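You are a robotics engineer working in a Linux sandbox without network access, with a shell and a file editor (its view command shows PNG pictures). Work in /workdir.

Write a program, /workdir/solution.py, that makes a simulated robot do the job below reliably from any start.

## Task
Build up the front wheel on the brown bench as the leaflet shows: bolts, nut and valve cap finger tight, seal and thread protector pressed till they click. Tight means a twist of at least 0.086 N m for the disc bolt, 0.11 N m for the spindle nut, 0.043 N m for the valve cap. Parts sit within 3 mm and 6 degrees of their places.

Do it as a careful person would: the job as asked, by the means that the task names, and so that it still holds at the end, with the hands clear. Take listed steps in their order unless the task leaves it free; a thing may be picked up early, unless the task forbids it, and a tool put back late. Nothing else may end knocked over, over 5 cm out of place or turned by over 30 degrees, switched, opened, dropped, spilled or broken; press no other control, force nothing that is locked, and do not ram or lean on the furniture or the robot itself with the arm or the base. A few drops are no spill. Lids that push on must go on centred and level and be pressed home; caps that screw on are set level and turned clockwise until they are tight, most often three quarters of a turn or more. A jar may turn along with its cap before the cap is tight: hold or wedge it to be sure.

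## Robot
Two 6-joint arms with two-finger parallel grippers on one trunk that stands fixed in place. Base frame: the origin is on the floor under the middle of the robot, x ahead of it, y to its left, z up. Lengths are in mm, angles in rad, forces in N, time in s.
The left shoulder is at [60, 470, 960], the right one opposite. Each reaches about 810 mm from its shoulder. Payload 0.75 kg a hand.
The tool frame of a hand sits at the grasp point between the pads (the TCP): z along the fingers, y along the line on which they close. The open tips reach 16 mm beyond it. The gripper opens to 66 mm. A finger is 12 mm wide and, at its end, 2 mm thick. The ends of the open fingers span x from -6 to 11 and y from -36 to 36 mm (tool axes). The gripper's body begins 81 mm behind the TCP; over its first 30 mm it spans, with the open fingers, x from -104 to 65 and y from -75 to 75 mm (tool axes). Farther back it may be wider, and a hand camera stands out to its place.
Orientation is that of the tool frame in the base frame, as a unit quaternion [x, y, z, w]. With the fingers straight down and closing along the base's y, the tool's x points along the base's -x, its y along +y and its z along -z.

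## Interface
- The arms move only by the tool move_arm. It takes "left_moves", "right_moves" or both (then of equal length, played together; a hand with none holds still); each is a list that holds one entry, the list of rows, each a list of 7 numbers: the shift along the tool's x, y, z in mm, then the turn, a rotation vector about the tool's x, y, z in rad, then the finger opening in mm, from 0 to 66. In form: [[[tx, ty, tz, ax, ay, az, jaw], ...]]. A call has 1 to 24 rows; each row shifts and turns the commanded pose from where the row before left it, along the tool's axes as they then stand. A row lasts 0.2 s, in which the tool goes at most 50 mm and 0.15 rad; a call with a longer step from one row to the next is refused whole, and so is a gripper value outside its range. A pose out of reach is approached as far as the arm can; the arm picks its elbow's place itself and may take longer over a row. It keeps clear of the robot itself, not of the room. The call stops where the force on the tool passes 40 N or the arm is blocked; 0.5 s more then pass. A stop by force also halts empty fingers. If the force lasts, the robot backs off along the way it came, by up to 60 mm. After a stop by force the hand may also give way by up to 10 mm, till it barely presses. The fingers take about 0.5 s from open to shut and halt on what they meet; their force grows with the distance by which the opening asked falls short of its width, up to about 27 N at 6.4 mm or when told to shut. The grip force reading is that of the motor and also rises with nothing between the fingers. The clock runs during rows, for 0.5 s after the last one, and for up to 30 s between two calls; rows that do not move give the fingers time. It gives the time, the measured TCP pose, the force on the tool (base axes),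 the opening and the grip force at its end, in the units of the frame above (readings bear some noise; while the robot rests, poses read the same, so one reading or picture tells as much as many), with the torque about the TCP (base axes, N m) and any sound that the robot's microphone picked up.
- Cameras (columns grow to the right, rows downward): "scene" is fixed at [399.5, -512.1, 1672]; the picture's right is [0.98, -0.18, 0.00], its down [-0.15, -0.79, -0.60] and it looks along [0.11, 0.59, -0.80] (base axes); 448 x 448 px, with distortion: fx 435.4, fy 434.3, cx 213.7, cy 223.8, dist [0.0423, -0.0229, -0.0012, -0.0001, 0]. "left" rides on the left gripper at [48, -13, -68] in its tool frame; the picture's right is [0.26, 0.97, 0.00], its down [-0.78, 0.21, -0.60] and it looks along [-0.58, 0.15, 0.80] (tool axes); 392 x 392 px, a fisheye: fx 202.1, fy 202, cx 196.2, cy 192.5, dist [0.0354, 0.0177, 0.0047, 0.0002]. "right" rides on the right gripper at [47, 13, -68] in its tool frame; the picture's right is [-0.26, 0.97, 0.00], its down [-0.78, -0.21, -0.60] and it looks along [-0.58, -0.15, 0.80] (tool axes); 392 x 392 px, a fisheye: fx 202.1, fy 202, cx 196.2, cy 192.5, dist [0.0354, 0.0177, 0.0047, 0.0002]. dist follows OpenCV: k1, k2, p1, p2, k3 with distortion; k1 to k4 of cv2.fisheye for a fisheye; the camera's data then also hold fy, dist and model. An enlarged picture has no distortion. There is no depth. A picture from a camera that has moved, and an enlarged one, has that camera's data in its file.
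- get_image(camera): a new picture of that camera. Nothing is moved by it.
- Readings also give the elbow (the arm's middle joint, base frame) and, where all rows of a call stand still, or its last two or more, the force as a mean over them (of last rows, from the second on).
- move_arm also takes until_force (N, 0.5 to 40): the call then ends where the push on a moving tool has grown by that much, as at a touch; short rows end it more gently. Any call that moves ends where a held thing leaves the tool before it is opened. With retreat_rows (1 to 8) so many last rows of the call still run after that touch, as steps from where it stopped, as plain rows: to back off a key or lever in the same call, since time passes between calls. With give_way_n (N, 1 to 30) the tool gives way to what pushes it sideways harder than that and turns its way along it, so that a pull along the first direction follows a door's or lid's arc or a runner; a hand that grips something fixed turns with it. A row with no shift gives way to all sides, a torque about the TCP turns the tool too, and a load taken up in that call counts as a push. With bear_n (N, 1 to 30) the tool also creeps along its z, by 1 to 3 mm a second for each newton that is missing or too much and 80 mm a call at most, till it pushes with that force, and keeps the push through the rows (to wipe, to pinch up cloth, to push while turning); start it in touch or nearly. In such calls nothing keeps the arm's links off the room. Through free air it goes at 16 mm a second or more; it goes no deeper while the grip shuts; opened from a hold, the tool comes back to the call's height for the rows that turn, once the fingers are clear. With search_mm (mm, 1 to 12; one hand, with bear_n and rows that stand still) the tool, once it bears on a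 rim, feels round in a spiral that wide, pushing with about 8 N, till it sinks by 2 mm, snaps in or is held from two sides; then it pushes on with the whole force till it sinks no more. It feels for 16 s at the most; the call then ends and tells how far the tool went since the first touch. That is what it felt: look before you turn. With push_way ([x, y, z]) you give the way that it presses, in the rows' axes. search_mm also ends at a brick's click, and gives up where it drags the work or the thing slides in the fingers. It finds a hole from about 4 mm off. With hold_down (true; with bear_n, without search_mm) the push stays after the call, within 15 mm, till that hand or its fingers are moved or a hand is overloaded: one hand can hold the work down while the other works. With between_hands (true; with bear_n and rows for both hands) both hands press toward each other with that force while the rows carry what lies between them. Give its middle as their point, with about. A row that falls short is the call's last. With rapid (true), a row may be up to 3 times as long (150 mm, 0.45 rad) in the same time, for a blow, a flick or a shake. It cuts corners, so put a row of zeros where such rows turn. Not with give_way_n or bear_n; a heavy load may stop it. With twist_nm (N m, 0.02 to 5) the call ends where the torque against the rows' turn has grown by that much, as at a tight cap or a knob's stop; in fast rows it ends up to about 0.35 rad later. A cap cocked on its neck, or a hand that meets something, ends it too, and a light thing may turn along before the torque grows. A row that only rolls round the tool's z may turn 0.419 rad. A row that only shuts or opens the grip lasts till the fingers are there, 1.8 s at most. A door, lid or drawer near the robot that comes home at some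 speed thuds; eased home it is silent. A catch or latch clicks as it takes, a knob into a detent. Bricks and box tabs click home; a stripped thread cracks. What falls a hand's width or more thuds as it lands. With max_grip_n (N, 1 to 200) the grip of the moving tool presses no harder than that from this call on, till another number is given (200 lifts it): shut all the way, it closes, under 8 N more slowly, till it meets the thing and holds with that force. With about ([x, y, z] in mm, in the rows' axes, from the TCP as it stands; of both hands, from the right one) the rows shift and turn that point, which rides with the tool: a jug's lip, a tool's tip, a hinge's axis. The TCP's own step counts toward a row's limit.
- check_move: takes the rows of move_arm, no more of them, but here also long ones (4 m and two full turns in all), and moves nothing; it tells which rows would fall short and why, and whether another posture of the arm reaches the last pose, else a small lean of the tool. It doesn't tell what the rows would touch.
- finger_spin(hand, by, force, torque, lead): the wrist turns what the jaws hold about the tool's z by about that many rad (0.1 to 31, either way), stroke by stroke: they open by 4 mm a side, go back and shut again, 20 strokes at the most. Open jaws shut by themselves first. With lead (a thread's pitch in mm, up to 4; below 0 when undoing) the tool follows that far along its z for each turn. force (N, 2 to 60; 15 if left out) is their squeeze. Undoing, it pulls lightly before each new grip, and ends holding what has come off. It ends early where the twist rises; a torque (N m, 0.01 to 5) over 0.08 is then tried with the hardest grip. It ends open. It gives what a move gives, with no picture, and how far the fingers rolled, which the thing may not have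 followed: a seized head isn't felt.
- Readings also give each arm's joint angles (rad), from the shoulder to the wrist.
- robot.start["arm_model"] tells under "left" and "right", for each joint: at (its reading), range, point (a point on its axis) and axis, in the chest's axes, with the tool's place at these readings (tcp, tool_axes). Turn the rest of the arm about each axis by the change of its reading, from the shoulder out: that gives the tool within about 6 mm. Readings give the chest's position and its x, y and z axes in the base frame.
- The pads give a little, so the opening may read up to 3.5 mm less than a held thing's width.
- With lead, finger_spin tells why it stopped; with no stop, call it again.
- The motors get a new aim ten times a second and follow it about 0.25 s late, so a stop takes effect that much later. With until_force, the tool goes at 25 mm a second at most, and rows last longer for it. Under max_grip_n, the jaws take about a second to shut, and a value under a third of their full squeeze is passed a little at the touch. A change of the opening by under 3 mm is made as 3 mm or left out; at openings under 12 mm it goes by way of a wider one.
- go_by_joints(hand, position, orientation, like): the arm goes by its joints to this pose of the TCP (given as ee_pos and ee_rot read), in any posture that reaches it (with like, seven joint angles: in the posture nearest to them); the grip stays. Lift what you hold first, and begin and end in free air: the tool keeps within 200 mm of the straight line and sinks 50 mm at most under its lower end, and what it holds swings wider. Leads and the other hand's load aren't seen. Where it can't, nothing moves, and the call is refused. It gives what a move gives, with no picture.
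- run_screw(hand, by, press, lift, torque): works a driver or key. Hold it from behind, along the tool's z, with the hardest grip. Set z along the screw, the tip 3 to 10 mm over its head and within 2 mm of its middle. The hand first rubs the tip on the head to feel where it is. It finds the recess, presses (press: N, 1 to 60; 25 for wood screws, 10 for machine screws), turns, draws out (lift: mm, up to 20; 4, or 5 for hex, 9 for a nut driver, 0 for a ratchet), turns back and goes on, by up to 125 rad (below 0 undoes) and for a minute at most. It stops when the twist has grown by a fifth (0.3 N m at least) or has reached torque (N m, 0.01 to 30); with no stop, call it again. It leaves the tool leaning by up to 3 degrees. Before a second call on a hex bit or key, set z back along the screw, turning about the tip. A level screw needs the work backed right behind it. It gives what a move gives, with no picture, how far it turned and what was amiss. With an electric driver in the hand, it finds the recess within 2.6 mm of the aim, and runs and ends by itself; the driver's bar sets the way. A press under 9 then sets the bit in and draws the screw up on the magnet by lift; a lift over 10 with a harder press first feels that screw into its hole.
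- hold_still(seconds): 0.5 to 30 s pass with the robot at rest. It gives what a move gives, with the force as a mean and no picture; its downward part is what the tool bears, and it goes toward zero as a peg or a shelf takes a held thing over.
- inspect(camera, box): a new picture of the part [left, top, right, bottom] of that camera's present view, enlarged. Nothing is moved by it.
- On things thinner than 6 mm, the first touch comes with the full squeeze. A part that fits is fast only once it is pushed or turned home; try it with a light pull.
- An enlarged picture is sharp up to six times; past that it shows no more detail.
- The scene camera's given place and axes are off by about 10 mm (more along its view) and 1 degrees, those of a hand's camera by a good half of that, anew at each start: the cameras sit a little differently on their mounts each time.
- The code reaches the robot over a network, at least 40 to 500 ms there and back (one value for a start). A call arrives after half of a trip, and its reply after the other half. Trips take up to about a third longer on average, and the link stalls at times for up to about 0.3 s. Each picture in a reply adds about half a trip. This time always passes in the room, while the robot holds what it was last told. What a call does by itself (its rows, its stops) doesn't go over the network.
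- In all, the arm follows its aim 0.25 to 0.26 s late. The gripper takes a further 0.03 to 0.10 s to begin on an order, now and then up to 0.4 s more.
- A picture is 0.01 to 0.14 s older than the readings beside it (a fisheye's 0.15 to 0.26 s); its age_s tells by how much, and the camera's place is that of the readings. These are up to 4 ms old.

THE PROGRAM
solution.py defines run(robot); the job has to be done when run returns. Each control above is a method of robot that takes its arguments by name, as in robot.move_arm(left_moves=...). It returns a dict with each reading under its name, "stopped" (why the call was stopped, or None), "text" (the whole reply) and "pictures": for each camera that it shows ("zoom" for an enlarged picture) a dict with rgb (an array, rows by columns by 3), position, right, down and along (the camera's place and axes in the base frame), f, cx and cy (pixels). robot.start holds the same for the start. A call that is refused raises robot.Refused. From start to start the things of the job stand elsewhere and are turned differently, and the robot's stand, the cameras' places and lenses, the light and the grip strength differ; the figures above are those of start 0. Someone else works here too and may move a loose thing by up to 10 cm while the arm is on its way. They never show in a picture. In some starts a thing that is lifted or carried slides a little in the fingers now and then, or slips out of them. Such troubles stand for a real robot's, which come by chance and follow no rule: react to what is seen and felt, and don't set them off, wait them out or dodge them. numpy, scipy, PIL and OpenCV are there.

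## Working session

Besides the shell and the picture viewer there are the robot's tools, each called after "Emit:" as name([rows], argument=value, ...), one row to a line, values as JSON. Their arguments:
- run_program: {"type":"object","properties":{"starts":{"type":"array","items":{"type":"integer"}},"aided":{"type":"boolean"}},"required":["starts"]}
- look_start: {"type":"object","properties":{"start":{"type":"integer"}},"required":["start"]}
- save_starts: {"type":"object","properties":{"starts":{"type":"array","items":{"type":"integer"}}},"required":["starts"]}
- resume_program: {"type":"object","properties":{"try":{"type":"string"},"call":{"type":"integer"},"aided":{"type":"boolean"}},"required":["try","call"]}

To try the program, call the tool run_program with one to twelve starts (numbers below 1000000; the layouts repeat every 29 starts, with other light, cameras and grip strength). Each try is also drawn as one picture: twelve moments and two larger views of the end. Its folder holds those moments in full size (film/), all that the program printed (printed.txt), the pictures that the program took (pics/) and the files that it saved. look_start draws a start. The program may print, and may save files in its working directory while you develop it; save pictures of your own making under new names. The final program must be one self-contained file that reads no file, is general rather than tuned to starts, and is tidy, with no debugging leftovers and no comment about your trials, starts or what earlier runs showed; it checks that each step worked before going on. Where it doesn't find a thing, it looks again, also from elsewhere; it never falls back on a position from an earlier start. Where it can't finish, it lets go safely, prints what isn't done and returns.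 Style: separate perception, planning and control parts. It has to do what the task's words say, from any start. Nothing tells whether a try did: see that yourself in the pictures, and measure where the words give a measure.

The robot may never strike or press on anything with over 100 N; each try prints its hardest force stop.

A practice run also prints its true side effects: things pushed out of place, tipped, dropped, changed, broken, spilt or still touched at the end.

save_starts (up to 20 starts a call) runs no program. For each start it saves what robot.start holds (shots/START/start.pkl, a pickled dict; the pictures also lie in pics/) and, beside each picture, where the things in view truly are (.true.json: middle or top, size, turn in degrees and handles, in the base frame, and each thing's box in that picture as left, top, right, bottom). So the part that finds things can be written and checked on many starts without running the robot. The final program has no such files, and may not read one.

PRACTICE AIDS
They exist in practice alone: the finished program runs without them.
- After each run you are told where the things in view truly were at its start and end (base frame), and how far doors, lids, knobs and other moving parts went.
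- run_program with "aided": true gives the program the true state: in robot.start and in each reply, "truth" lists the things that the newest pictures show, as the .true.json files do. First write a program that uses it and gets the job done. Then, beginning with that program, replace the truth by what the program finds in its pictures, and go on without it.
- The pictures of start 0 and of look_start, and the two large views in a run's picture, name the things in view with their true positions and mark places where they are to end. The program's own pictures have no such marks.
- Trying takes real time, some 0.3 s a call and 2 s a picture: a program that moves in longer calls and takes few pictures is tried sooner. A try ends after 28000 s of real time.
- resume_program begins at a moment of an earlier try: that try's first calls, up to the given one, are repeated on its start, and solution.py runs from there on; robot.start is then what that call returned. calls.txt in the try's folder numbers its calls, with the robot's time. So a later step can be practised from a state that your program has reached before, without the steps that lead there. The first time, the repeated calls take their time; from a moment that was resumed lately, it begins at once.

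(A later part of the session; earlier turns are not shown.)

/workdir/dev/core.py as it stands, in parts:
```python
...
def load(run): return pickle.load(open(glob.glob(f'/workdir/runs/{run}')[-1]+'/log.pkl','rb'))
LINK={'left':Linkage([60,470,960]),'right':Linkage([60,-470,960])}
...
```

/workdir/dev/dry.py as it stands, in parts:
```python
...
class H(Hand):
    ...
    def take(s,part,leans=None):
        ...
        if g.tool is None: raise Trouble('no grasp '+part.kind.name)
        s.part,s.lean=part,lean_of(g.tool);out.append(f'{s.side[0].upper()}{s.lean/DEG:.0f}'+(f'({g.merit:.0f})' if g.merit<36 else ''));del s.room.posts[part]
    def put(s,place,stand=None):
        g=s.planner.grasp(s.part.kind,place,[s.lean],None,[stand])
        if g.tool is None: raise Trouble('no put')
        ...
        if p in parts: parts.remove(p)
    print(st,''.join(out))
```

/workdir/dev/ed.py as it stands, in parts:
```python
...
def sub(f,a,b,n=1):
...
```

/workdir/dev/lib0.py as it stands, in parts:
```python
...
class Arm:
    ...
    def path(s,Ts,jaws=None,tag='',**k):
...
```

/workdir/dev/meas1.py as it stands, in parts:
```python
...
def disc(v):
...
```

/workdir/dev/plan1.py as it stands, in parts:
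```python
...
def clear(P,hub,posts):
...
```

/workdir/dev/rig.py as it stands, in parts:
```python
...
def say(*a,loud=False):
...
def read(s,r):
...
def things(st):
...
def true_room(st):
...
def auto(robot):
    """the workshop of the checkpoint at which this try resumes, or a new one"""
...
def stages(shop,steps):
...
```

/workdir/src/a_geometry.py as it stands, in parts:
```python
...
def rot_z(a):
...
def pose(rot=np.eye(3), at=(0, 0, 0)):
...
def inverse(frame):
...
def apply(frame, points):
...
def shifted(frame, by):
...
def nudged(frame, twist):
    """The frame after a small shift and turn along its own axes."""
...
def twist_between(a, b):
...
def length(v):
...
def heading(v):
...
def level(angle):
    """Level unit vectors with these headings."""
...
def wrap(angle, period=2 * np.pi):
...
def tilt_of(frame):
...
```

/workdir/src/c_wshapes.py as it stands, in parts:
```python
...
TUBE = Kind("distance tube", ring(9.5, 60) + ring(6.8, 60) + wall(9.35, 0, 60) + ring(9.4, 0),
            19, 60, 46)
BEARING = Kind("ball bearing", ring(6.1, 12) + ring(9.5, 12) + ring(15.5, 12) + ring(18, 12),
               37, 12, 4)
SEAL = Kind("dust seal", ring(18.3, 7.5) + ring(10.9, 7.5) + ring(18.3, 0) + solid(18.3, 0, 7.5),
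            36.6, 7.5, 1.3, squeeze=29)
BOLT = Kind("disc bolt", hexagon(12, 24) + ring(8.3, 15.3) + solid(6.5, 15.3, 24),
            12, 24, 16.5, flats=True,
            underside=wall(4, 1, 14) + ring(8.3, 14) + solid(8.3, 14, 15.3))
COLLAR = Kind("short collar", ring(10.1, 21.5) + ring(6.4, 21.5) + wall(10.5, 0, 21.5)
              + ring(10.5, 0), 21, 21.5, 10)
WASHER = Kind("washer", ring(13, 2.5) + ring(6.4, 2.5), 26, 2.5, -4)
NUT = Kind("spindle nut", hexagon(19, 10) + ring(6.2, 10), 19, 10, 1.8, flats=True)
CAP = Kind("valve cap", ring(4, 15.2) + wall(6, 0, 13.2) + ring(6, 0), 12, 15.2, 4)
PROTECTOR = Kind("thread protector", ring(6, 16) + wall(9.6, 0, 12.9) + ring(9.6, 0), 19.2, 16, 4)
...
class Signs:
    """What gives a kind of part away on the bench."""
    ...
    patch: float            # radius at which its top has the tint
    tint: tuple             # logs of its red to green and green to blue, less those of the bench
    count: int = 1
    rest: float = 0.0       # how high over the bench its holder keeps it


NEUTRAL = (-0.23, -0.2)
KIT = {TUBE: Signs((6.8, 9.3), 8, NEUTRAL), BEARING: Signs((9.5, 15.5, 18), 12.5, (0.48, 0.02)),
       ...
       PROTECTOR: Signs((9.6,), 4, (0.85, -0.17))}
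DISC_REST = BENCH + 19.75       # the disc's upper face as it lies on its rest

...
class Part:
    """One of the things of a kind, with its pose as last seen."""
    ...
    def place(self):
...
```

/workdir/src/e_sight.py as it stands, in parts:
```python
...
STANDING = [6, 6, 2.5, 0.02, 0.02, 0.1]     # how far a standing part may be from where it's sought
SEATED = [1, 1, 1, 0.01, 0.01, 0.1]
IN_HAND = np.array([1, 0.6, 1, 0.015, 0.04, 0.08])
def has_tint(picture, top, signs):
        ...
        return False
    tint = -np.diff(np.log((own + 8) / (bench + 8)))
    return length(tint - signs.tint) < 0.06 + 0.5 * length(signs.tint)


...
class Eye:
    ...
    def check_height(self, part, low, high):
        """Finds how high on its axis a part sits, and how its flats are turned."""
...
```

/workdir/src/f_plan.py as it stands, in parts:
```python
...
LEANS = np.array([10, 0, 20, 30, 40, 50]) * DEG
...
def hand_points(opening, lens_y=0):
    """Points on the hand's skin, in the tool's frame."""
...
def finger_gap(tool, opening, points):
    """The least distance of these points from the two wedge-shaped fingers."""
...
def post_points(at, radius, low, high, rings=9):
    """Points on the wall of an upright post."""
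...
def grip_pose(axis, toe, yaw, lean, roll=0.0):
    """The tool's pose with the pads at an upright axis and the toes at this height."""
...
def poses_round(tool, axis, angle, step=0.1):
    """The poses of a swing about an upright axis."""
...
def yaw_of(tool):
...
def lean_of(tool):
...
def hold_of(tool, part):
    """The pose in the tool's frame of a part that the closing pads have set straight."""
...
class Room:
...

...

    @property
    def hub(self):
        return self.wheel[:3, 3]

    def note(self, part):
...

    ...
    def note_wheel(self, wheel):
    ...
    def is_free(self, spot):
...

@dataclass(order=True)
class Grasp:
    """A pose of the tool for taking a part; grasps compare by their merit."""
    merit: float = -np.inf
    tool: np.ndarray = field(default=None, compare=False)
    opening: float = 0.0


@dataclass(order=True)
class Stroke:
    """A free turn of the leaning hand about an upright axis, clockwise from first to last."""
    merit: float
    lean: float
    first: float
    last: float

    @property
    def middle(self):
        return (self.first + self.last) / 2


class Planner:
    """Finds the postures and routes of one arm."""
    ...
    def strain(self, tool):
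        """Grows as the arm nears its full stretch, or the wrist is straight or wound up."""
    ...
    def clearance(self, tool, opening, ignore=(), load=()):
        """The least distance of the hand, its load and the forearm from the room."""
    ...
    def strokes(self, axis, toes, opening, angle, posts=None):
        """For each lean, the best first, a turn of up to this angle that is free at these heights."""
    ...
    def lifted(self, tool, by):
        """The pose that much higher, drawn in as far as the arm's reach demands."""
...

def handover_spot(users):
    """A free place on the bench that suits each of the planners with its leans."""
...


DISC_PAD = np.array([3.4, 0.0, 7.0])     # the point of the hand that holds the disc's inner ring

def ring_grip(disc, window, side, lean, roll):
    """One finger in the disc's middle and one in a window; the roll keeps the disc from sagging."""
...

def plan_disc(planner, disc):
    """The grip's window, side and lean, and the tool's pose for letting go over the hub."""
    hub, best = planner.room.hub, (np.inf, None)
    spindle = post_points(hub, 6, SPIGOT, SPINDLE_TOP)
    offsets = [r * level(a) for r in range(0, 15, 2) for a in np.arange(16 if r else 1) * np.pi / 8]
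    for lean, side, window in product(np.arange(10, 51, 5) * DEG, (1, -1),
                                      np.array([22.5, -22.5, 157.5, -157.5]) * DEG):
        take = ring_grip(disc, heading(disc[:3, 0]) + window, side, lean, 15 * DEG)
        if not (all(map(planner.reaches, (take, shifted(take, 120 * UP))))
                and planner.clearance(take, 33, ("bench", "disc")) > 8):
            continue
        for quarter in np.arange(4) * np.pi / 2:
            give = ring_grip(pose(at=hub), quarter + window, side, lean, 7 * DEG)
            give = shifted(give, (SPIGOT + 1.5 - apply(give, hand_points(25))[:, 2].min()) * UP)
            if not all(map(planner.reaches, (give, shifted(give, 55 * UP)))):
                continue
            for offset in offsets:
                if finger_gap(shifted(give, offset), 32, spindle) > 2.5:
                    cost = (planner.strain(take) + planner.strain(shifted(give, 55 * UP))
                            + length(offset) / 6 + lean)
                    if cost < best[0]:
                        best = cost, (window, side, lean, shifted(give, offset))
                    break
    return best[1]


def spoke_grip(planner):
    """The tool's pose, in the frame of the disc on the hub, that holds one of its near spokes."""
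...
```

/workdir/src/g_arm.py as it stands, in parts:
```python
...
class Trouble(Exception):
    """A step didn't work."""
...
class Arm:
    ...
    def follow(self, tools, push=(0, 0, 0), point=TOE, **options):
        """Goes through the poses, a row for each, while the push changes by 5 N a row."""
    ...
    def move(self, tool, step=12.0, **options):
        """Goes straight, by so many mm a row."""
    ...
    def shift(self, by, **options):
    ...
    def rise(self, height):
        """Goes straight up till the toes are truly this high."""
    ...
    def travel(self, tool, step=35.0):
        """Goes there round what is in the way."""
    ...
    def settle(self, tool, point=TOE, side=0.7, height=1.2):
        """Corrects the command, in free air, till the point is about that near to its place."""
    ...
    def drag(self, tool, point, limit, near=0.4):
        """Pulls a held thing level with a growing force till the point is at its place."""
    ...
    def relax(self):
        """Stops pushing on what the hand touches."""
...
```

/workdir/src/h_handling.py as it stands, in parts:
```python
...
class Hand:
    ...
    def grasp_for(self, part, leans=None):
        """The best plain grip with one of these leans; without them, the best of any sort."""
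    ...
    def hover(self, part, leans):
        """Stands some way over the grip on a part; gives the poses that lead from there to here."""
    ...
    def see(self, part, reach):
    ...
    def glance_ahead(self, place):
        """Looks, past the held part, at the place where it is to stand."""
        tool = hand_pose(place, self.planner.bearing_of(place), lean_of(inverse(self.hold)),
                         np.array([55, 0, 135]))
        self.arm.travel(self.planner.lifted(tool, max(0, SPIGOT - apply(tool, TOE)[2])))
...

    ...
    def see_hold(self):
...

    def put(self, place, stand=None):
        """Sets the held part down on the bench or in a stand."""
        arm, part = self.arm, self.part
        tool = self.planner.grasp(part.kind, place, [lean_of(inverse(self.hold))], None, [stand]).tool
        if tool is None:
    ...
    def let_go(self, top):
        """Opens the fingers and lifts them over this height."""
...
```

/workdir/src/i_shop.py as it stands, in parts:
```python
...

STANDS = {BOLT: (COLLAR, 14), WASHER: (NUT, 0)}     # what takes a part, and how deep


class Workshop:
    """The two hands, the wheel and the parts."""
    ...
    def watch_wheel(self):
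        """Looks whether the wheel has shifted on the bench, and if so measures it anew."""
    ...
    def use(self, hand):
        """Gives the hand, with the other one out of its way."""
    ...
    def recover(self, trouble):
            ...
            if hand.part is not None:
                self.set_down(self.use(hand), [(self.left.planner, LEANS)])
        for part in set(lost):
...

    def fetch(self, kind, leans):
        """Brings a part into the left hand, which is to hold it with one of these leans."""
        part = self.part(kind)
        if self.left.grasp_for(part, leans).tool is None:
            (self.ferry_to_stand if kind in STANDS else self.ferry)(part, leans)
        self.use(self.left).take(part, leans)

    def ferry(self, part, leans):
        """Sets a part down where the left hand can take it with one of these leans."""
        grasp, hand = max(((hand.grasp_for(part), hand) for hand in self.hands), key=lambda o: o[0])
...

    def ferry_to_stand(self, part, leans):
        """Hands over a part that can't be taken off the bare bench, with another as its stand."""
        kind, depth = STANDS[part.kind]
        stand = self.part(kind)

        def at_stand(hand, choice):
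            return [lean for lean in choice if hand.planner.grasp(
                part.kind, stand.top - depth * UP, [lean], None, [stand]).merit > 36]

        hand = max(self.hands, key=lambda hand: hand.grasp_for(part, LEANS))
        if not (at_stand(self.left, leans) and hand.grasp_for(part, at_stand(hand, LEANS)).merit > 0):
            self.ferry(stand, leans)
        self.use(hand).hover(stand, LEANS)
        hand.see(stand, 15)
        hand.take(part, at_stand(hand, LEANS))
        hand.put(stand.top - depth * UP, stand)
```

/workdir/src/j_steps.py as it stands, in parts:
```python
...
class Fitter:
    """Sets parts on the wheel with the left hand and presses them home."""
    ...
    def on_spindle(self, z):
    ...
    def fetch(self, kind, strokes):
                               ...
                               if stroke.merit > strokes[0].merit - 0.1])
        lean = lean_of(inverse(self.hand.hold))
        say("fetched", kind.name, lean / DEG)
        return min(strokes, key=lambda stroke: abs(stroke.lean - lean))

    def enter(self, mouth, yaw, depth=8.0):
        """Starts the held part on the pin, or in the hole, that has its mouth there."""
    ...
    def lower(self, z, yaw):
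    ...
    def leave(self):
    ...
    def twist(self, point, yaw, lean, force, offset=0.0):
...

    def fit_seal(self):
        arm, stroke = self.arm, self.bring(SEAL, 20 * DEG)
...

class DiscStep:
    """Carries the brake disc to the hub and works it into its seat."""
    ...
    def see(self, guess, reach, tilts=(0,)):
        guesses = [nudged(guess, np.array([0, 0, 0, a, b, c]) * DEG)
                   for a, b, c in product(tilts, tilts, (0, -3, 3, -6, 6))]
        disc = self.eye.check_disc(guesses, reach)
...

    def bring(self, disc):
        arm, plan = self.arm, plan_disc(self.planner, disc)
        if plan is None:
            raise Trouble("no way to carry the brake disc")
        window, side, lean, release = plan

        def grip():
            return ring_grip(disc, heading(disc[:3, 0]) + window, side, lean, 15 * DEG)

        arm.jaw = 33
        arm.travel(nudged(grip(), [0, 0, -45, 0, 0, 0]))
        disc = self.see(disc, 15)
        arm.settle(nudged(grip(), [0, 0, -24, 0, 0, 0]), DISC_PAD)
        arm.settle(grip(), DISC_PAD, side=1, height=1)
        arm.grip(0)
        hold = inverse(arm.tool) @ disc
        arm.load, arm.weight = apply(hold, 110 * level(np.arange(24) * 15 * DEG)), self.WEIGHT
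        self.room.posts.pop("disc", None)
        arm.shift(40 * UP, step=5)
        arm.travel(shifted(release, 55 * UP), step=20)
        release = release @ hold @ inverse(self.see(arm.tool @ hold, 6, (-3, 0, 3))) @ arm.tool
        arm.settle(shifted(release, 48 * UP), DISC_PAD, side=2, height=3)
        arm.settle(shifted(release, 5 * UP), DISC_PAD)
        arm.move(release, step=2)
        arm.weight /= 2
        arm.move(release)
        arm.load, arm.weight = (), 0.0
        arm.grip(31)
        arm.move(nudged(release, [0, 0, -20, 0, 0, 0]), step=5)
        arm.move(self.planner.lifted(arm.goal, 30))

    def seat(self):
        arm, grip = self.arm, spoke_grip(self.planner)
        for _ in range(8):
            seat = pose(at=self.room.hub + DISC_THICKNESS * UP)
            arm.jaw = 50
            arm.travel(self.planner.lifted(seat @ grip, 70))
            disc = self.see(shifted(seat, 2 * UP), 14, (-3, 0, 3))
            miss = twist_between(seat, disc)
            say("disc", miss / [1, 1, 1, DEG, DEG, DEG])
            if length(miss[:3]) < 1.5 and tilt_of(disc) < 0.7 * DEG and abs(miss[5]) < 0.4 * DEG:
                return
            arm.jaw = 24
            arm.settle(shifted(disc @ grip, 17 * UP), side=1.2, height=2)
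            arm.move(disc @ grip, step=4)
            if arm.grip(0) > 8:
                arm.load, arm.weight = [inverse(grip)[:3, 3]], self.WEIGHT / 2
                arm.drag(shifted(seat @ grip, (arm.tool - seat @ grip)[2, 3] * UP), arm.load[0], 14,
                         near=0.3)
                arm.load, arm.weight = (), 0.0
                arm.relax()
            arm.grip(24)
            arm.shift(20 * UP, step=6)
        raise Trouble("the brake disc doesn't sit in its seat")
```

```bash
cd /workdir/dev && python3 - <<'EOF'
from ed import *
sub('c_wshapes.py','''    tint: tuple             # logs of its red to green and green to blue, less those of the bench
''','''    hue: float = None       # from 0 for red through yellow to green; None for grey
''')
s=open('/workdir/src/c_wshapes.py').read()
a=s.index('NEUTRAL = ');b=s.index('DISC_REST =')
s=s[:a]+'''KIT = {TUBE: Signs((6.8, 9.3), 8), BEARING: Signs((9.5, 15.5, 18), 12.5, 16 * DEG),
       SEAL: Signs((10.9, 18.3), 16), BOLT: Signs((6.3,), 3, 75 * DEG, count=4, rest=6),
       COLLAR: Signs((6.4, 10.1), 8.2), WASHER: Signs((6.4, 13), 10, rest=14),
       NUT: Signs((6.2, 10), 7.8), CAP: Signs((6,), 2, 150 * DEG),
       PROTECTOR: Signs((9.6,), 4, 3 * DEG)}
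'''+s[b:]
open('/workdir/src/c_wshapes.py','w').write(s)
sub('e_sight.py','''    tint = -np.diff(np.log((own + 8) / (bench + 8)))
    return length(tint - signs.tint) < 0.06 + 0.5 * length(signs.tint)
''','''    tint = BENCH_TINT - np.diff(np.log((own + 8) / (bench + 8)))
    if signs.hue is None:
        return length(tint) < 0.22
    return length(tint) > 0.35 and abs(wrap(heading(tint) - signs.hue)) < 22 * DEG
''')
sub('e_sight.py','SEATED =','BENCH_TINT = np.array([0.23, 0.2])          # logs of its red to green and green to blue\nSEATED =')
put('f_plan.py','''
def handover_spot(room, handovers):
    """The free place on the bench that suits all these handovers best, or None."""
    best = -np.inf, None
    for x, y in product(np.arange(-295, -90, 15), np.arange(-440, -60, 15)):
        spot, merit = np.array([room.hub[0] + x, room.hub[1] + y, BENCH]), np.inf
        if room.is_free(spot):
            for handover in handovers:
                merit = min(merit, handover.rate(spot, least=best[0])[0])
            best = max(best, (merit, spot), key=lambda option: option[0])
    return best[1]
''')
sub('f_plan.py','def handover_spot(','''@dataclass
class Handover:
    """A standing part that each planner has to be able to grip with one of its leans."""
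    kind: Kind
    users: list
    height: float = 0.0

    def rate(self, spot, ignore=(), least=-np.inf):
        """The merit of the poorest grip there, if it can pass the least, and the best turn."""
        best = least, None
        for turn in np.arange(6) * 10 * DEG if self.kind.flats else [None]:
            merit = np.inf
            for planner, leans in self.users:
                if merit > best[0]:
                    grasp = planner.grasp(self.kind, spot + self.height * UP, leans, turn, ignore)
                    merit = min(merit, grasp.merit)
            best = max(best, (merit, turn), key=lambda option: option[0])
        return best


def handover_spot(''')
put('h_handling.py','''
    def lean(self):
        """The lean at which the held part is upright."""
        return lean_of(inverse(self.hold))
''',after='foot',cls='Hand')
sub('h_handling.py','    def lean(self)','    @property\n    def lean(self)')
sub('h_handling.py','''lean_of(inverse(self.hold)),
                         np.array([55, 0, 135]))''','''self.lean, np.array([55, 0, 135]))''')
sub('h_handling.py','def put(self, place, stand=None):','def put(self, place, turn, stand=None):')
sub('h_handling.py','[lean_of(inverse(self.hold))], None, [stand])','[self.lean], turn, [stand])')
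put('i_shop.py','''
    def fetch(self, kind, leans):
        """Brings a part into the left hand, which is to hold it with one of these leans."""
        part = self.part(kind)
        for _ in range(3):
            if self.left.grasp_for(part, leans).tool is None:
                (self.ferry_to_stand if kind in STANDS else self.ferry)(part, leans)
        self.use(self.left).take(part, leans)
''',cls='Workshop')
put('i_shop.py','''
    def ferry(self, part, leans, later=()):
        """Sets a part down where the left hand can take it with one of these leans."""
        grasp, hand = max(((hand.grasp_for(part), hand) for hand in self.hands), key=lambda o: o[0])
        if grasp.merit < -2:
            raise Trouble(f"no free way to the {part.kind.name}")
        taker = self.left.planner, leans
        spot = handover_spot(self.room, [Handover(part.kind, [taker, (hand.planner, LEANS)]), *later])
        fitting = [lean for lean in LEANS if spot is not None and Handover(
            part.kind, [taker, (hand.planner, [lean])]).rate(spot)[0] > 36]
        self.use(hand).take(part, fitting if hand.grasp_for(part, fitting).merit > 0 else None)
        self.set_down(hand, taker, later)
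''',cls='Workshop')
put('i_shop.py','''
    def set_down(self, hand, taker, later=()):
        """Stands the held part on a free place, if it can be on one that suits the taker."""
        giver = hand.planner, [hand.lean]
        for taker, later in [(taker, later)] * 3 + [((hand.planner, LEANS[2:]), ())] * 2:
            handover = Handover(hand.part.kind, [giver, taker])
            spot = handover_spot(self.room, [handover, *later])
            if spot is not None:
                hand.glance_ahead(spot)
                if self.room.is_free(spot):
                    return hand.put(spot, handover.rate(spot)[1])
        raise Trouble("there is no free place on the bench")
''',cls='Workshop')
put('i_shop.py','''
    def ferry_to_stand(self, part, leans):
        """Hands over a part that can't be taken off the bare bench, with another as its stand."""
        kind, height = STANDS[part.kind]
        stand, hand = self.part(kind), max(self.hands, key=lambda hand: hand.grasp_for(part, LEANS))

        def handover(choice):
            return Handover(part.kind, [(hand.planner, choice), (self.left.planner, leans)], height)

        def fitting(merit):
            return [lean for lean in choice if handover([lean]).rate(stand.place, [stand])[0] > merit]

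        choice = [lean for lean in LEANS if hand.grasp_for(part, [lean]).merit > 0]
        if not fitting(38):
            self.ferry(stand, LEANS, [handover(choice)])
        self.use(hand).hover(stand, LEANS)
        hand.see(stand, 15)
        hand.take(part, fitting(38) or fitting(0))
        _, turn = handover([hand.lean]).rate(stand.place, [stand])
        hand.put(stand.place + height * UP, turn, stand)
''',cls='Workshop')
sub('i_shop.py','STANDS = {BOLT: (COLLAR, 14), WASHER: (NUT, 0)}     # what takes a part, and how deep','STANDS = {BOLT: (COLLAR, 7.5), WASHER: (NUT, 10)}     # what can bear a part, and how high')
sub('i_shop.py','self.set_down(self.use(hand), [(self.left.planner, LEANS)])','self.set_down(self.use(hand), (self.left.planner, LEANS))')
sub('j_steps.py','''        lean = lean_of(inverse(self.hand.hold))
        say("fetched", kind.name, lean / DEG)
        return min(strokes, key=lambda stroke: abs(stroke.lean - lean))''','''        say("fetched", kind.name, self.hand.lean / DEG)
        return min(strokes, key=lambda stroke: abs(stroke.lean - self.hand.lean))''')
# dry run harness
sub('/workdir/dev/dry.py',"s.part,s.lean=part,lean_of(g.tool);","s.part,s.hold=part,hold_of(g.tool,part);")
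sub('/workdir/dev/dry.py',"def put(s,place,stand=None):","def glance_ahead(s,p): pass\n    def put(s,place,turn,stand=None):")
sub('/workdir/dev/dry.py',"[s.lean],None,[stand]","[s.lean],turn,[stand]")
sub('/workdir/dev/dry.py',"print(st,''.join(out))","print(st,''.join(out),round(time.process_time()))")
# disc
sub('f_plan.py',"DISC_PAD = np.array([3.4, 0.0, 7.0])     # the point of the hand that holds the disc's inner ring","DISC_PAD = np.array([3.4, 0.0, 6.0])     # the point of the hand that holds the disc's inner ring\nDISC_ROLL = 25 * DEG")
put('f_plan.py','''
def plan_disc(planner, disc):
    """The grip's window, side and lean, and the tool's pose for letting go over the hub."""
    hub, best = planner.room.hub, (np.inf, None)
    spindle = post_points(hub, 6, SPIGOT, SPINDLE_TOP)
    offsets = [r * level(a) for r in range(0, 19, 2) for a in np.arange(16 if r else 1) * np.pi / 8]
    for lean, side, window in product(np.arange(10, 51, 5) * DEG, (1, -1),
                                      np.array([22.5, -22.5, 157.5, -157.5]) * DEG):
        take = ring_grip(disc, heading(disc[:3, 0]) + window, side, lean, DISC_ROLL)
        if not (all(map(planner.reaches, (take, shifted(take, 120 * UP))))
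                and planner.clearance(take, 33, ("bench", "disc")) > 8):
            continue
        for quarter, roll in product(np.arange(4) * np.pi / 2, np.array([22, 18, 14, 10]) * DEG):
            give = ring_grip(pose(at=hub), quarter + window, side, lean, roll)
            give = shifted(give, (SPIGOT + 1.5 - apply(give, hand_points(25))[:, 2].min()) * UP)
            cost = (planner.strain(take) + planner.strain(shifted(give, 55 * UP)) + 2 * lean - 8 * roll)
            for offset in takewhile(lambda offset: cost + length(offset) / 6 < best[0], offsets):
                tool = shifted(give, offset)
                if (finger_gap(tool, 31, spindle) > 2.5
                        and all(map(planner.reaches, (tool, shifted(tool, 55 * UP))))):
                    best = cost + length(offset) / 6, (window, side, lean, tool)
                    plan_disc.note = (roll / DEG, offset, cost)  # say(
    return best[1]
''')
EOF
(python3 dry.py 0 1 2 3 4 5 6 7 8 9 10 11 12 13 14 > /tmp/d1.txt 2>&1 & python3 dry.py 15 16 17 18 19 20 21 22 23 24 25 26 27 28 > /tmp/d2.txt 2>&1; wait); cat /tmp/d1.txt /tmp/d2.txt
python3 - <<'EOF'
import sys;sys.path.insert(0,'/workdir/dev')
from rig import *
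for st in range(29):
    room,hub,parts=true_room(st);room.note_wheel(room.wheel);P=Planner(LINK['left'],room)
    d=[t for n,t in things(st) if t['name']=='brake disc']
    if not d: continue
    d=d[0];r=plan_disc(P,pose(rot_z((d['yaw']+90)*DEG),[*d['centre'][:2],DISC_REST]))
    print(st,None if r is None else '%d %d l%d r%d o%d c%.1f;'%(r[0]/DEG,r[1],round(r[2]/DEG),plan_disc.note[0],length(plan_disc.note[1]),plan_disc.note[2]),end=' ')
EOF
```

```text
Still running in the background as job /tmp/bash_jobs.1000/bffde5d182c6 (pid 6724).
```

```bash
cat /tmp/bash_jobs.1000/bffde5d182c6/stdout | sed 's/ \(tub\|bea\|sea\|bol\|col\|was\|nut\|cap\|pro\):/ /g'; cat /tmp/bash_jobs.1000/bffde5d182c6/stderr
```

```text
0  R10>L45 R30>L45 R30>L45 R10>R10>L50 R10>L50 R10>L50 R10>L50 L45 L40 L45(32) L10 L45 52
1  R10>L15 R10>L5 R10>L5 R0>L10 R10>L10 R10>L10 R10>L10 L5 L15 L47(4)>R10>L10 L5 L20 123
2  R10>L20 R10>L25 L25 R10>L15 R10>L15 R10>L15 R10>L15 L15 L15 R10>L10 L5 !!the thread protector isn't to be seen 160
3  R10>L40 R10>L35 R10>L35 R0>R10>L40 R10>L40 R10>L40 R10>L40 L35 L40 R10>L40 L10 L40 218
4  R30>L25 L35 L25 L35 R10>L30 R10>L30 R10>L30 L35(34) L20 R20>L20 L15 L20 243
5  L25 R10>L20 L10 L25 R10>R10>L10 R10>L10 R10>L10 L10 L10 L10 L10 L41(8)>L20 310
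6  R10>L5 R10>L15 R10>L15 R30>R0>L5 R0>L5 R10>L5 R10>L5 L5 L5 L20 L40(5)>L20 L26(7)>L15 425
7  R30>L5 R10>L15 L20 R0>L20 R10>L20 R10>L20 R10>L20 L20 L5 L5 L5 L5 462
8  R0>L5 R10>L5 R0>L20 R0>L15 R10>L15 R10>L15 R10>L15 L15 L5 L5(33) R0(35)>L20 L5 523
9  R10>L10 R20>L5 L5 L15 L20 R10>R10>L5 R10>L5 L5 L10 L55(6)>L15 L10 !!the thread protector isn't to be seen 589
10  R10>L45 R10>L45 R10>L45 R10>L50 R10>L50 R10>L50 R10>L50 R10>L40 L40 L50 R10>L5 !!the thread protector isn't to be seen 620
11  R20>L25 R0>L20 L30 R0>R10>L25 R10>L25 R10>L25 R10>L25 L20 R10>L20 L20 L10 L30(36) 678
12  R20>L25 R10>L20 L30 L10>R10>L25 R10>L25 R10>L25 R10>L25 L20 R54(3)>R10>L25 L30 L10 L30(32) 775
13  R20>L25 R10>L30 R10>L25 R10>L25 R10>L25 R10>L25 R10>L25 L25 L30 L41(9)>L35 L10 L25 813
14  R10>L20 R30>L15 R10>L15 R30>L15 R30>L15 R30>L15 R30>L15 L15 L15 R10>L15 L20 L15 862
15  R10>L30 R45(9)>L25 R10>L25 R20>R10>L30 R10>L30 R10>L30 R10>L30 L25 L25 R10>L30 L10 L25 65
16  R10>L35 R20>L30 L35 R0>R10>L35 R10>L35 R10>L35 R10>L35 L30 L30 R30>L30 R10>L10 L30 132
17  R40>L40 L45 R10>L35 R10>L45 R10>L45 R10>L45 R10>L45 L40 R10>R10>L35 L40 L20 L40 167
18  R40>L25 R10>L20 R10>L20 R0>L35 R10>L35 R10>L35 R10>L35 R0>L20 L20 R20>L20 L10 !!the thread protector isn't to be seen 215
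19  R10>L15 R40>L10 L10 R10>L20 R10>L20 R10>L20 R10>L20 L20 L10 L53(7)>L10 L20 L15 249
20  L30 R20>L10 L25 R10>L20 R10>L20 R10>L20 R10>L20 L20 R10>L15 L15 L15 L10 271
21  R40>L5 R10>L5 L5 R10>R10>L5 R10>L5 R10>L5 R10>L5 L5 L5 R53(3)>L5 L5 L20 361
22  R10>L5 R10>L15 R10>L15 R10>R10>L10 R10>L10 R10>L10 R10>L10 L10 L5 L40(8)>L20 L5 L5 426
23  R20>L5 R10>L5 L15 R10>R0>L5 R10>L5 R10>L5 R10>L5 L5 L5 R20>L5 L5 L5 509
24  L35 R20>L25 L35 R10>R10>L25 R10>L25 R10>L25 R10>L25 L25 L25 L30 L20 L25 555
25  R10>L5 R10(34)>L5 L10 L20 R20>R10>L5 R10>L5 R10>L5 L5 L5 L20(7)>L5 L5(34) L5 630
26  R10>L5 R0>L10 R10>L15 R10>L20 R10>L20 R10>L20 R10>L20 L20 L5 L5 L41(1)>L20 L30(8)>L15 711
27  R10>L40 R30>L40 L35 R20>R10>L40 R10>L40 R10>L40 R10>L40 L35 L40 !!no free way to the spindle nut L10 !!the thread protector isn't to be seen 752
28  L35 R20>L25 L25 R10>R10>L25 R10>L25 R10>L25 R10>L25 L25 L25 R20>L30 L10 L25 811
0 157 -1 l50 r22 o2 c0.1; 1 157 -1 l10 r18 o10 c-1.3; 2 157 -1 l15 r18 o10 c-1.2; 3 157 -1 l50 r22 o2 c0.3; 4 157 -1 l20 r14 o5 c-0.3; 5 157 -1 l10 r18 o10 c-1.4; 6 157 -1 l10 r18 o10 c-1.3; 7 157 -1 l10 r18 o10 c-1.3; 8 157 -1 l10 r18 o10 c-1.3; 9 -22 1 l10 r18 o10 c-1.6; 10 157 -1 l45 r22 o4 c-0.2; 11 157 -1 l20 r14 o5 c-0.3; 12 157 -1 l20 r14 o5 c-0.3; 13 157 1 l25 r22 o12 c-1.1; 14 157 -1 l15 r18 o10 c-1.2; 15 157 -1 l40 r22 o5 c-0.3; 16 157 -1 l45 r22 o4 c0.0; 17 157 -1 l45 r22 o4 c-0.1; 18 157 -1 l20 r14 o5 c-0.3; 19 157 -1 l10 r18 o10 c-1.4; 20 157 -1 l15 r18 o10 c-1.1; 21 157 -1 l10 r18 o10 c-1.4; 22 157 -1 l10 r18 o10 c-1.3; 23 157 -1 l10 r18 o10 c-1.3; 24 157 -1 l40 r22 o5 c-0.3; 25 157 -1 l10 r18 o10 c-1.3; 26 157 -1 l10 r18 o10 c-1.3; 27 157 -1 l45 r22 o4 c-0.1; 28 157 -1 l40 r22 o5 c-0.3; 
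```

```bash
cd /workdir/dev && python3 - <<'EOF'
from ed import *
sub('f_plan.py','''            cost = (planner.strain(take) + planner.strain(shifted(give, 55 * UP)) + 2 * lean - 8 * roll)''','''            cost = planner.strain(take) + planner.strain(shifted(give, 55 * UP)) + 7 * (lean - roll)''')
put('j_steps.py','''
    def bring(self, disc):
        arm, plan = self.arm, plan_disc(self.planner, disc)
        if plan is None:
            raise Trouble("no way to carry the brake disc")
        window, side, lean, release = plan
        say("plan", window / DEG, side, lean / DEG, plan_disc.note)

        def grip():
            return ring_grip(disc, heading(disc[:3, 0]) + window, side, lean, DISC_ROLL)

        arm.jaw = 33
        arm.travel(nudged(grip(), [0, 0, -45, 0, 0, 0]))
        disc = self.see(disc, 15)
        arm.settle(nudged(grip(), [0, 0, -24, 0, 0, 0]), DISC_PAD, side=1.5, height=2)
        arm.settle(grip(), DISC_PAD, side=1, height=1)
        arm.grip(0)
        hold = inverse(arm.tool) @ disc
        arm.load, arm.weight = apply(hold, post_points((0, 0), 110, -15, 0, 2)), self.WEIGHT
        self.room.posts.pop("disc", None)
        arm.shift(40 * UP, step=5)
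        say("lifted", twist_between(arm.tool @ hold, self.see(arm.tool @ hold, 6, (-3, 0, 3))) / [1, 1, 1, DEG, DEG, DEG], arm.width)
        arm.travel(shifted(release, 55 * UP), step=20)
        slip = twist_between(arm.tool @ hold, self.see(arm.tool @ hold, 6, (-3, 0, 3)))
        say("over", slip / [1, 1, 1, DEG, DEG, DEG], arm.width)
        arm.settle(shifted(release, 48 * UP), DISC_PAD, side=2, height=3)
        arm.settle(shifted(release, 5 * UP), DISC_PAD, side=1.2, height=2)
        arm.move(release, step=2)
        arm.weight /= 2
        arm.move(release)
        arm.load, arm.weight = (), 0.0
        arm.grip(31)
        arm.move(nudged(release, [0, 0, -25, 0, 0, 0]), step=5)
        arm.rise(SPINDLE_TOP + 10)
''',cls='DiscStep')
put('j_steps.py','''
    def seat(self):
        arm, grip = self.arm, spoke_grip(self.planner)
        for attempt in range(10):
            seat = self.room.wheel @ pose(at=DISC_THICKNESS * UP)
            arm.jaw = 50
            arm.travel(self.planner.lifted(seat @ grip, 70))
            disc = self.see(shifted(seat, 2 * UP), 24, (-3, 0, 3))
            miss = twist_between(seat, disc)
            say("disc", miss / [1, 1, 1, DEG, DEG, DEG])
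            centred = length(miss[:3]) < 2.2 and tilt_of(disc) < 0.8 * DEG
            if centred and length(miss[:2]) + 40 * abs(miss[5]) < 0.8 + 0.1 * attempt:
                return
            arm.jaw = 24
            arm.settle(shifted(disc @ grip, 17 * UP), side=1.2, height=2)
            arm.settle(disc @ grip, side=1, height=2)
            if arm.grip(0) > 8:
                goal = seat @ inverse(disc) @ arm.tool
                goal = shifted(goal, (arm.tool - goal)[2, 3] * UP)
                arm.load, arm.weight = [inverse(grip)[:3, 3]], self.WEIGHT / 2
                if centred:
                    arm.drag(goal, TOE, 4, near=0.3)
                else:
                    arm.drag(goal, arm.load[0], 14, near=0.3)
                arm.load, arm.weight = (), 0.0
                arm.relax()
            arm.grip(24)
            arm.rise(DISC_TOP + 12)
        raise Trouble("the brake disc doesn't sit in its seat")
''',cls='DiscStep')
sub('j_steps.py','for a, b, c in product(tilts, tilts, (0, -3, 3, -6, 6))]','for a, b, c in product(tilts, tilts, (0, -3, 3, -6, 6, -9, 9, -12, 12))]')
put('j_steps.py','''
    def see_height(self, part, below, above):
        z = part.place[2]
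        if not self.eye.check_height(part, z - below, z + above):
            raise Trouble(f"the {part.kind.name} isn't to be seen in its place")
        return part.place[2]

    def slip_on(self, kind, seat):
        """Carries a loose part down the spindle to its seat."""
        yaw = self.bring(kind).middle
        self.enter(self.on_spindle(SPINDLE_TOP), yaw)
        self.lower(seat + 1, yaw)
        self.leave()
        self.see_height(Part(kind, pose(at=self.on_spindle(seat))), 3, 10)

    def turn(self, part, stroke, **options):
        """Makes one clockwise stroke and swings back; tells whether the fingers had the part."""
        arm, kind = self.arm, part.kind
        tool = grip_pose(part.place, part.place[2] + kind.toe + 1, stroke.first, stroke.lean)
        swing = poses_round(tool, part.place, stroke.last - stroke.first, 0.13)
        arm.settle(tool, PAD, side=1.5, height=1.2)
        gripped = kind.width - 5 < arm.grip(0, **options) < kind.width + 6
        say("grip", arm.width, arm.at(PAD) - part.place)
        stopped = arm.follow(swing)
        say("  end", arm.width, arm.at(PAD) - part.place, yaw_of(arm.tool) / DEG, arm.torque)
        arm.grip(1.15 * kind.width + 8)
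        arm.follow(poses_round(arm.goal, part.place, wrap(stroke.first - yaw_of(arm.goal), 7), 0.14))
        return gripped and not stopped

    def screw(self, part, stroke, seat, pitch, **options):
        """Turns a part down till it sits on its seat and a further whole turn doesn't sink it."""
        angle = stroke.first - stroke.last
        say("stroke", stroke.lean / DEG, stroke.first / DEG, stroke.last / DEG)
        for _ in range(14):
            before, turned_by = self.see_height(part, 3, 4), 0.0
            while turned_by < 2 * np.pi * np.clip((before - seat) / pitch, 1, 2) - 0.01:
                self.turn(part, stroke, **options)
                turned_by += angle
                part.pose[2, 3] = max(seat, part.place[2] - pitch * angle / (2 * np.pi))
            if before - self.see_height(part, 3, 4) < 0.4 * pitch:
                return
        raise Trouble(f"the {part.kind.name} doesn't come tight")

    def start_thread(self, mouth, depth, stroke):
        arm, part = self.arm, self.hand.part
        self.enter(mouth, stroke.first, depth)
        part.pose = pose(at=[*mouth[:2], arm.at(self.hand.foot)[2]])
        arm.follow(poses_round(arm.goal, mouth, stroke.last - stroke.first), push=-2 * UP)
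        say("started", arm.at(self.hand.foot) - mouth, arm.width)
        self.shop.parts.remove(part)
        self.hand.part, arm.load = None, ()
        arm.relax()
        arm.grip(1.15 * part.kind.width + 8)
        arm.follow(poses_round(arm.goal, mouth, stroke.first - stroke.last))
        self.shop.threaded = part, stroke

    def set_bolt(self, hole):
        self.shop.hub_shape = HUB_WITH_DISC
        self.shop.watch_wheel()
        mouth = apply(self.room.wheel, hole + DISC_THICKNESS * UP)
        spindle = post_points(self.room.hub, 6, SPIGOT, SPINDLE_TOP)
        stroke = self.fetch(BOLT, self.planner.strokes(mouth, (872, 900), 22, 120 * DEG, spindle))
        self.start_thread(mouth, 8, stroke)

    def set_nut(self):
        stroke = self.bring(NUT, 120 * DEG)
        self.start_thread(self.on_spindle(SPINDLE_TOP), 4, stroke)

    def set_cap(self):
        self.shop.watch_wheel()
        mouth = apply(self.room.wheel, VALVE)
        stroke = self.fetch(CAP, self.planner.strokes(mouth, (870, 900), 22, 150 * DEG))
        self.start_thread(mouth, 5, stroke)

    def fit_protector(self):
        arm, hand, stroke = self.arm, self.hand, self.bring(PROTECTOR, 20 * DEG)
        self.enter(self.on_spindle(SPINDLE_TOP), stroke.middle, 5)
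        arm.sounds.clear()
        for force in (6, 10, 14, 18):
            self.twist(hand.foot, stroke.middle, stroke.lean, force)
            say("push", force, arm.at(hand.foot) - self.on_spindle(0), arm.force, arm.width)
            if arm.sounds:
                break
        arm.relax()
        hand.see_hold()
        top = arm.at(hand.foot)[2] + PROTECTOR.height
        self.shop.parts.remove(hand.part)
        hand.let_go(top)
        if not arm.sounds and not self.tamp(stroke, 3, top, lambda top: arm.sounds):
            raise Trouble("the thread protector doesn't click home")
''',after='fit_seal',cls='Fitter')
EOF
cat > /workdir/dev/main.py <<'EOF'
import sys; sys.path.insert(0,'/workdir/dev')
from rig import *
@guarded
def run(robot):
    shop=auto(robot);F=Fitter(shop);D=DiscStep(shop.left)
    S=[('bearings',shop.get_bearings),('survey',shop.survey),('tube',F.fit_tube),('bearing',F.fit_bearing),('seal',F.fit_seal),('brought',lambda:(shop.watch_wheel(),D.bring(shop.disc))),('disc',D.seat)]
    for i in range(4): S+=[(f'set{i}',lambda i=i:F.set_bolt(BOLT_HOLES[i])),(f'bolt{i}',lambda:F.screw(*shop.threaded,854.5,1.25))]
    S+=[('collar',lambda:F.slip_on(COLLAR,862)),('washer',lambda:F.slip_on(WASHER,883.5)),('setnut',F.set_nut),('nut',lambda:F.screw(*shop.threaded,886,1.5)),
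        ('setcap',F.set_cap),('cap',lambda:F.screw(*shop.threaded,865,.8,max_grip_n=15)),('protector',F.fit_protector)]
    stages(shop,S)
EOF
cp /workdir/dev/main.py /workdir/solution.py
```

```text
(no output)
```

Emit:
resume_program(try="053_start6", call=652, aided=true)

```text
start 6: the program ran to its end; ended at 1312 s after 249 calls; force stops 0; side effects: fw bolt2 is still touched; picture: runs/055_start6/film.png
truly, at the start (base frame, mm): long distance tube middle [470.0, -223.0, 770.0], turned 148.0 degrees; ball bearing middle [420.0, -159.0, 746.0], turned 71.0 degrees; brake disc middle [352.0, 667.0, 758.0], turned -84.0 degrees; short collar middle [620.0, -208.0, 751.0], turned -56.0 degrees; spindle washer middle [260.0, -59.0, 755.0], turned -85.0 degrees; dust seal middle [405.0, -87.0, 744.0], turned 180.0 degrees; disc bolt middle [255.0, -227.0, 758.0], turned -88.0 degrees; disc bolt middle [295.0, -226.0, 758.0], turned -88.0 degrees; disc bolt middle [335.0, -225.0, 758.0], turned -88.0 degrees; disc bolt middle [375.0, -224.0, 758.0], turned -88.0 degrees; spindle nut middle [355.0, -68.0, 745.0], turned -102.0 degrees; thread protector middle [273.0, 350.0, 748.0], turned -121.0 degrees; valve cap middle [265.0, 175.0, 748.0], turned -121.0 degrees; bolt block middle [315.0, -225.0, 750.0], turned -88.0 degrees; washer peg middle [260.0, -59.0, 749.0], turned -85.0 degrees; red plug middle [426.0, -378.0, 746.0], turned -90.0 degrees
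truly, at the end (base frame, mm): ball bearing middle [555.0, 230.0, 856.0], turned -141.0 degrees; brake disc middle [556.0, 229.0, 867.0], turned 180.0 degrees; short collar middle [278.0, 11.0, 751.0], turned -14.0 degrees; spindle washer middle [260.0, -59.0, 755.0], turned -85.0 degrees; dust seal middle [555.0, 230.0, 866.0], turned -47.0 degrees; disc bolt middle [255.0, -227.0, 758.0], turned -88.0 degrees; disc bolt middle [295.0, -226.0, 758.0], turned -88.0 degrees; disc bolt middle [586.0, 205.0, 895.0], turned 58.0 degrees; disc bolt middle [375.0, -224.0, 758.0], turned -88.0 degrees; spindle nut middle [355.0, -68.0, 745.0], turned -102.0 degrees; thread protector middle [273.0, 350.0, 748.0], turned -121.0 degrees; valve cap middle [265.0, 175.0, 748.0], turned -121.0 degrees; bench wheel middle [555.0, 230.0, 826.0], turned -90.0 degrees; leaflet middle [794.0, 230.0, 1033.0], turned -90.0 degrees; green plug middle [426.0, -476.0, 746.0], turned -90.0 degrees; green lead middle [329.0, -499.0, 743.0]
brought@688 disc@796 [901 1311s] follow:115 < move:127 < settle:158 < enter:34 < start_thread:169 < set_bolt:186 < <lambda>:7 < stages:100 < run:10 Trouble("the left arm can't take a pose that the step needs")
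```

```bash
cd /workdir/dev && cut -c1-140 ../runs/055_start6/said.txt; python3 show.py 055_start6 6 200 797-901 standing held; python3 - <<'EOF'
from rig import *
for e in load('055_start6')[-4:]:
    if 'q' in e: print(e['q'],yaw_of(e['tool'])/DEG,lean_of(e['tool'])/DEG)
EOF
```

```text
[655 948s] wheel [-0.09 -0.36  0.  ] -0.05 0.86
[655 948s] plan 157.50 -1 10.00 (np.float64(10.0), array([1.53, 3.7 , 0.  ]), np.float64(0.8220040516990845))
[670 969s] lifted [-1.32  0.21  0.14 -0.21 -0.25 -0.79] 23.20
[674 980s] over [-2.32  0.    0.56 -0.59 -0.46 -0.61] 23.20
[688 996s] cp brought
[691 1000s] disc [ 1.55 10.65  4.46 -5.53  0.96 -1.02]
[716 1028s] disc [ 2.15  3.24  4.02 -3.98  2.41 -0.93]
[741 1056s] disc [ 0.86  2.4   3.76 -3.84  1.61  0.98]
[770 1087s] disc [ 0.79 -0.89  0.49 -0.    0.09 -0.03]
[795 1113s] disc [ 0.7  -0.73  0.39 -0.02  0.15 -0.2 ]
[796 1117s] cp disc
[799 1120s] wheel [ 0.81 -0.86  0.  ] -0.22 0.73
[838 1221s] hold short collar 19.40 [ 0.11 -0.82  0.26 -0.26 -2.63  0.  ]
[844 1228s] put short collar [ 0.49  0.16 -0.42]
[869 1265s] hold disc bolt 10.80 [ 0.59 -0.81 -0.92 -0.38  1.6  -1.59]
[873 1271s] put disc bolt [-0.61 -0.16 -0.65]
[898 1305s] fetched disc bolt 5.17
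[901 1311s] hold disc bolt 10.80 [-0.95  0.41  5.02  0.25 -4.33  1.08]
[901 1311s] follow:115 < move:127 < settle:158 < enter:34 < start_thread:169 < set_bolt:186 < <lambda>:7 < stages:100 < run:10 Trouble("the 
[901 1311s] end; cpu 67
[-1.16  0.61  1.36  0.11  1.12 -0.41] -44.58009579920896 5.05717315287678
[-0.51  0.96  0.51  0.12  1.6  -0.45] -3.519797964729109 5.373277959372713
[-0.51  0.96  0.51  0.12  1.6  -0.45] -3.5183431830201015 5.494307143196465
```

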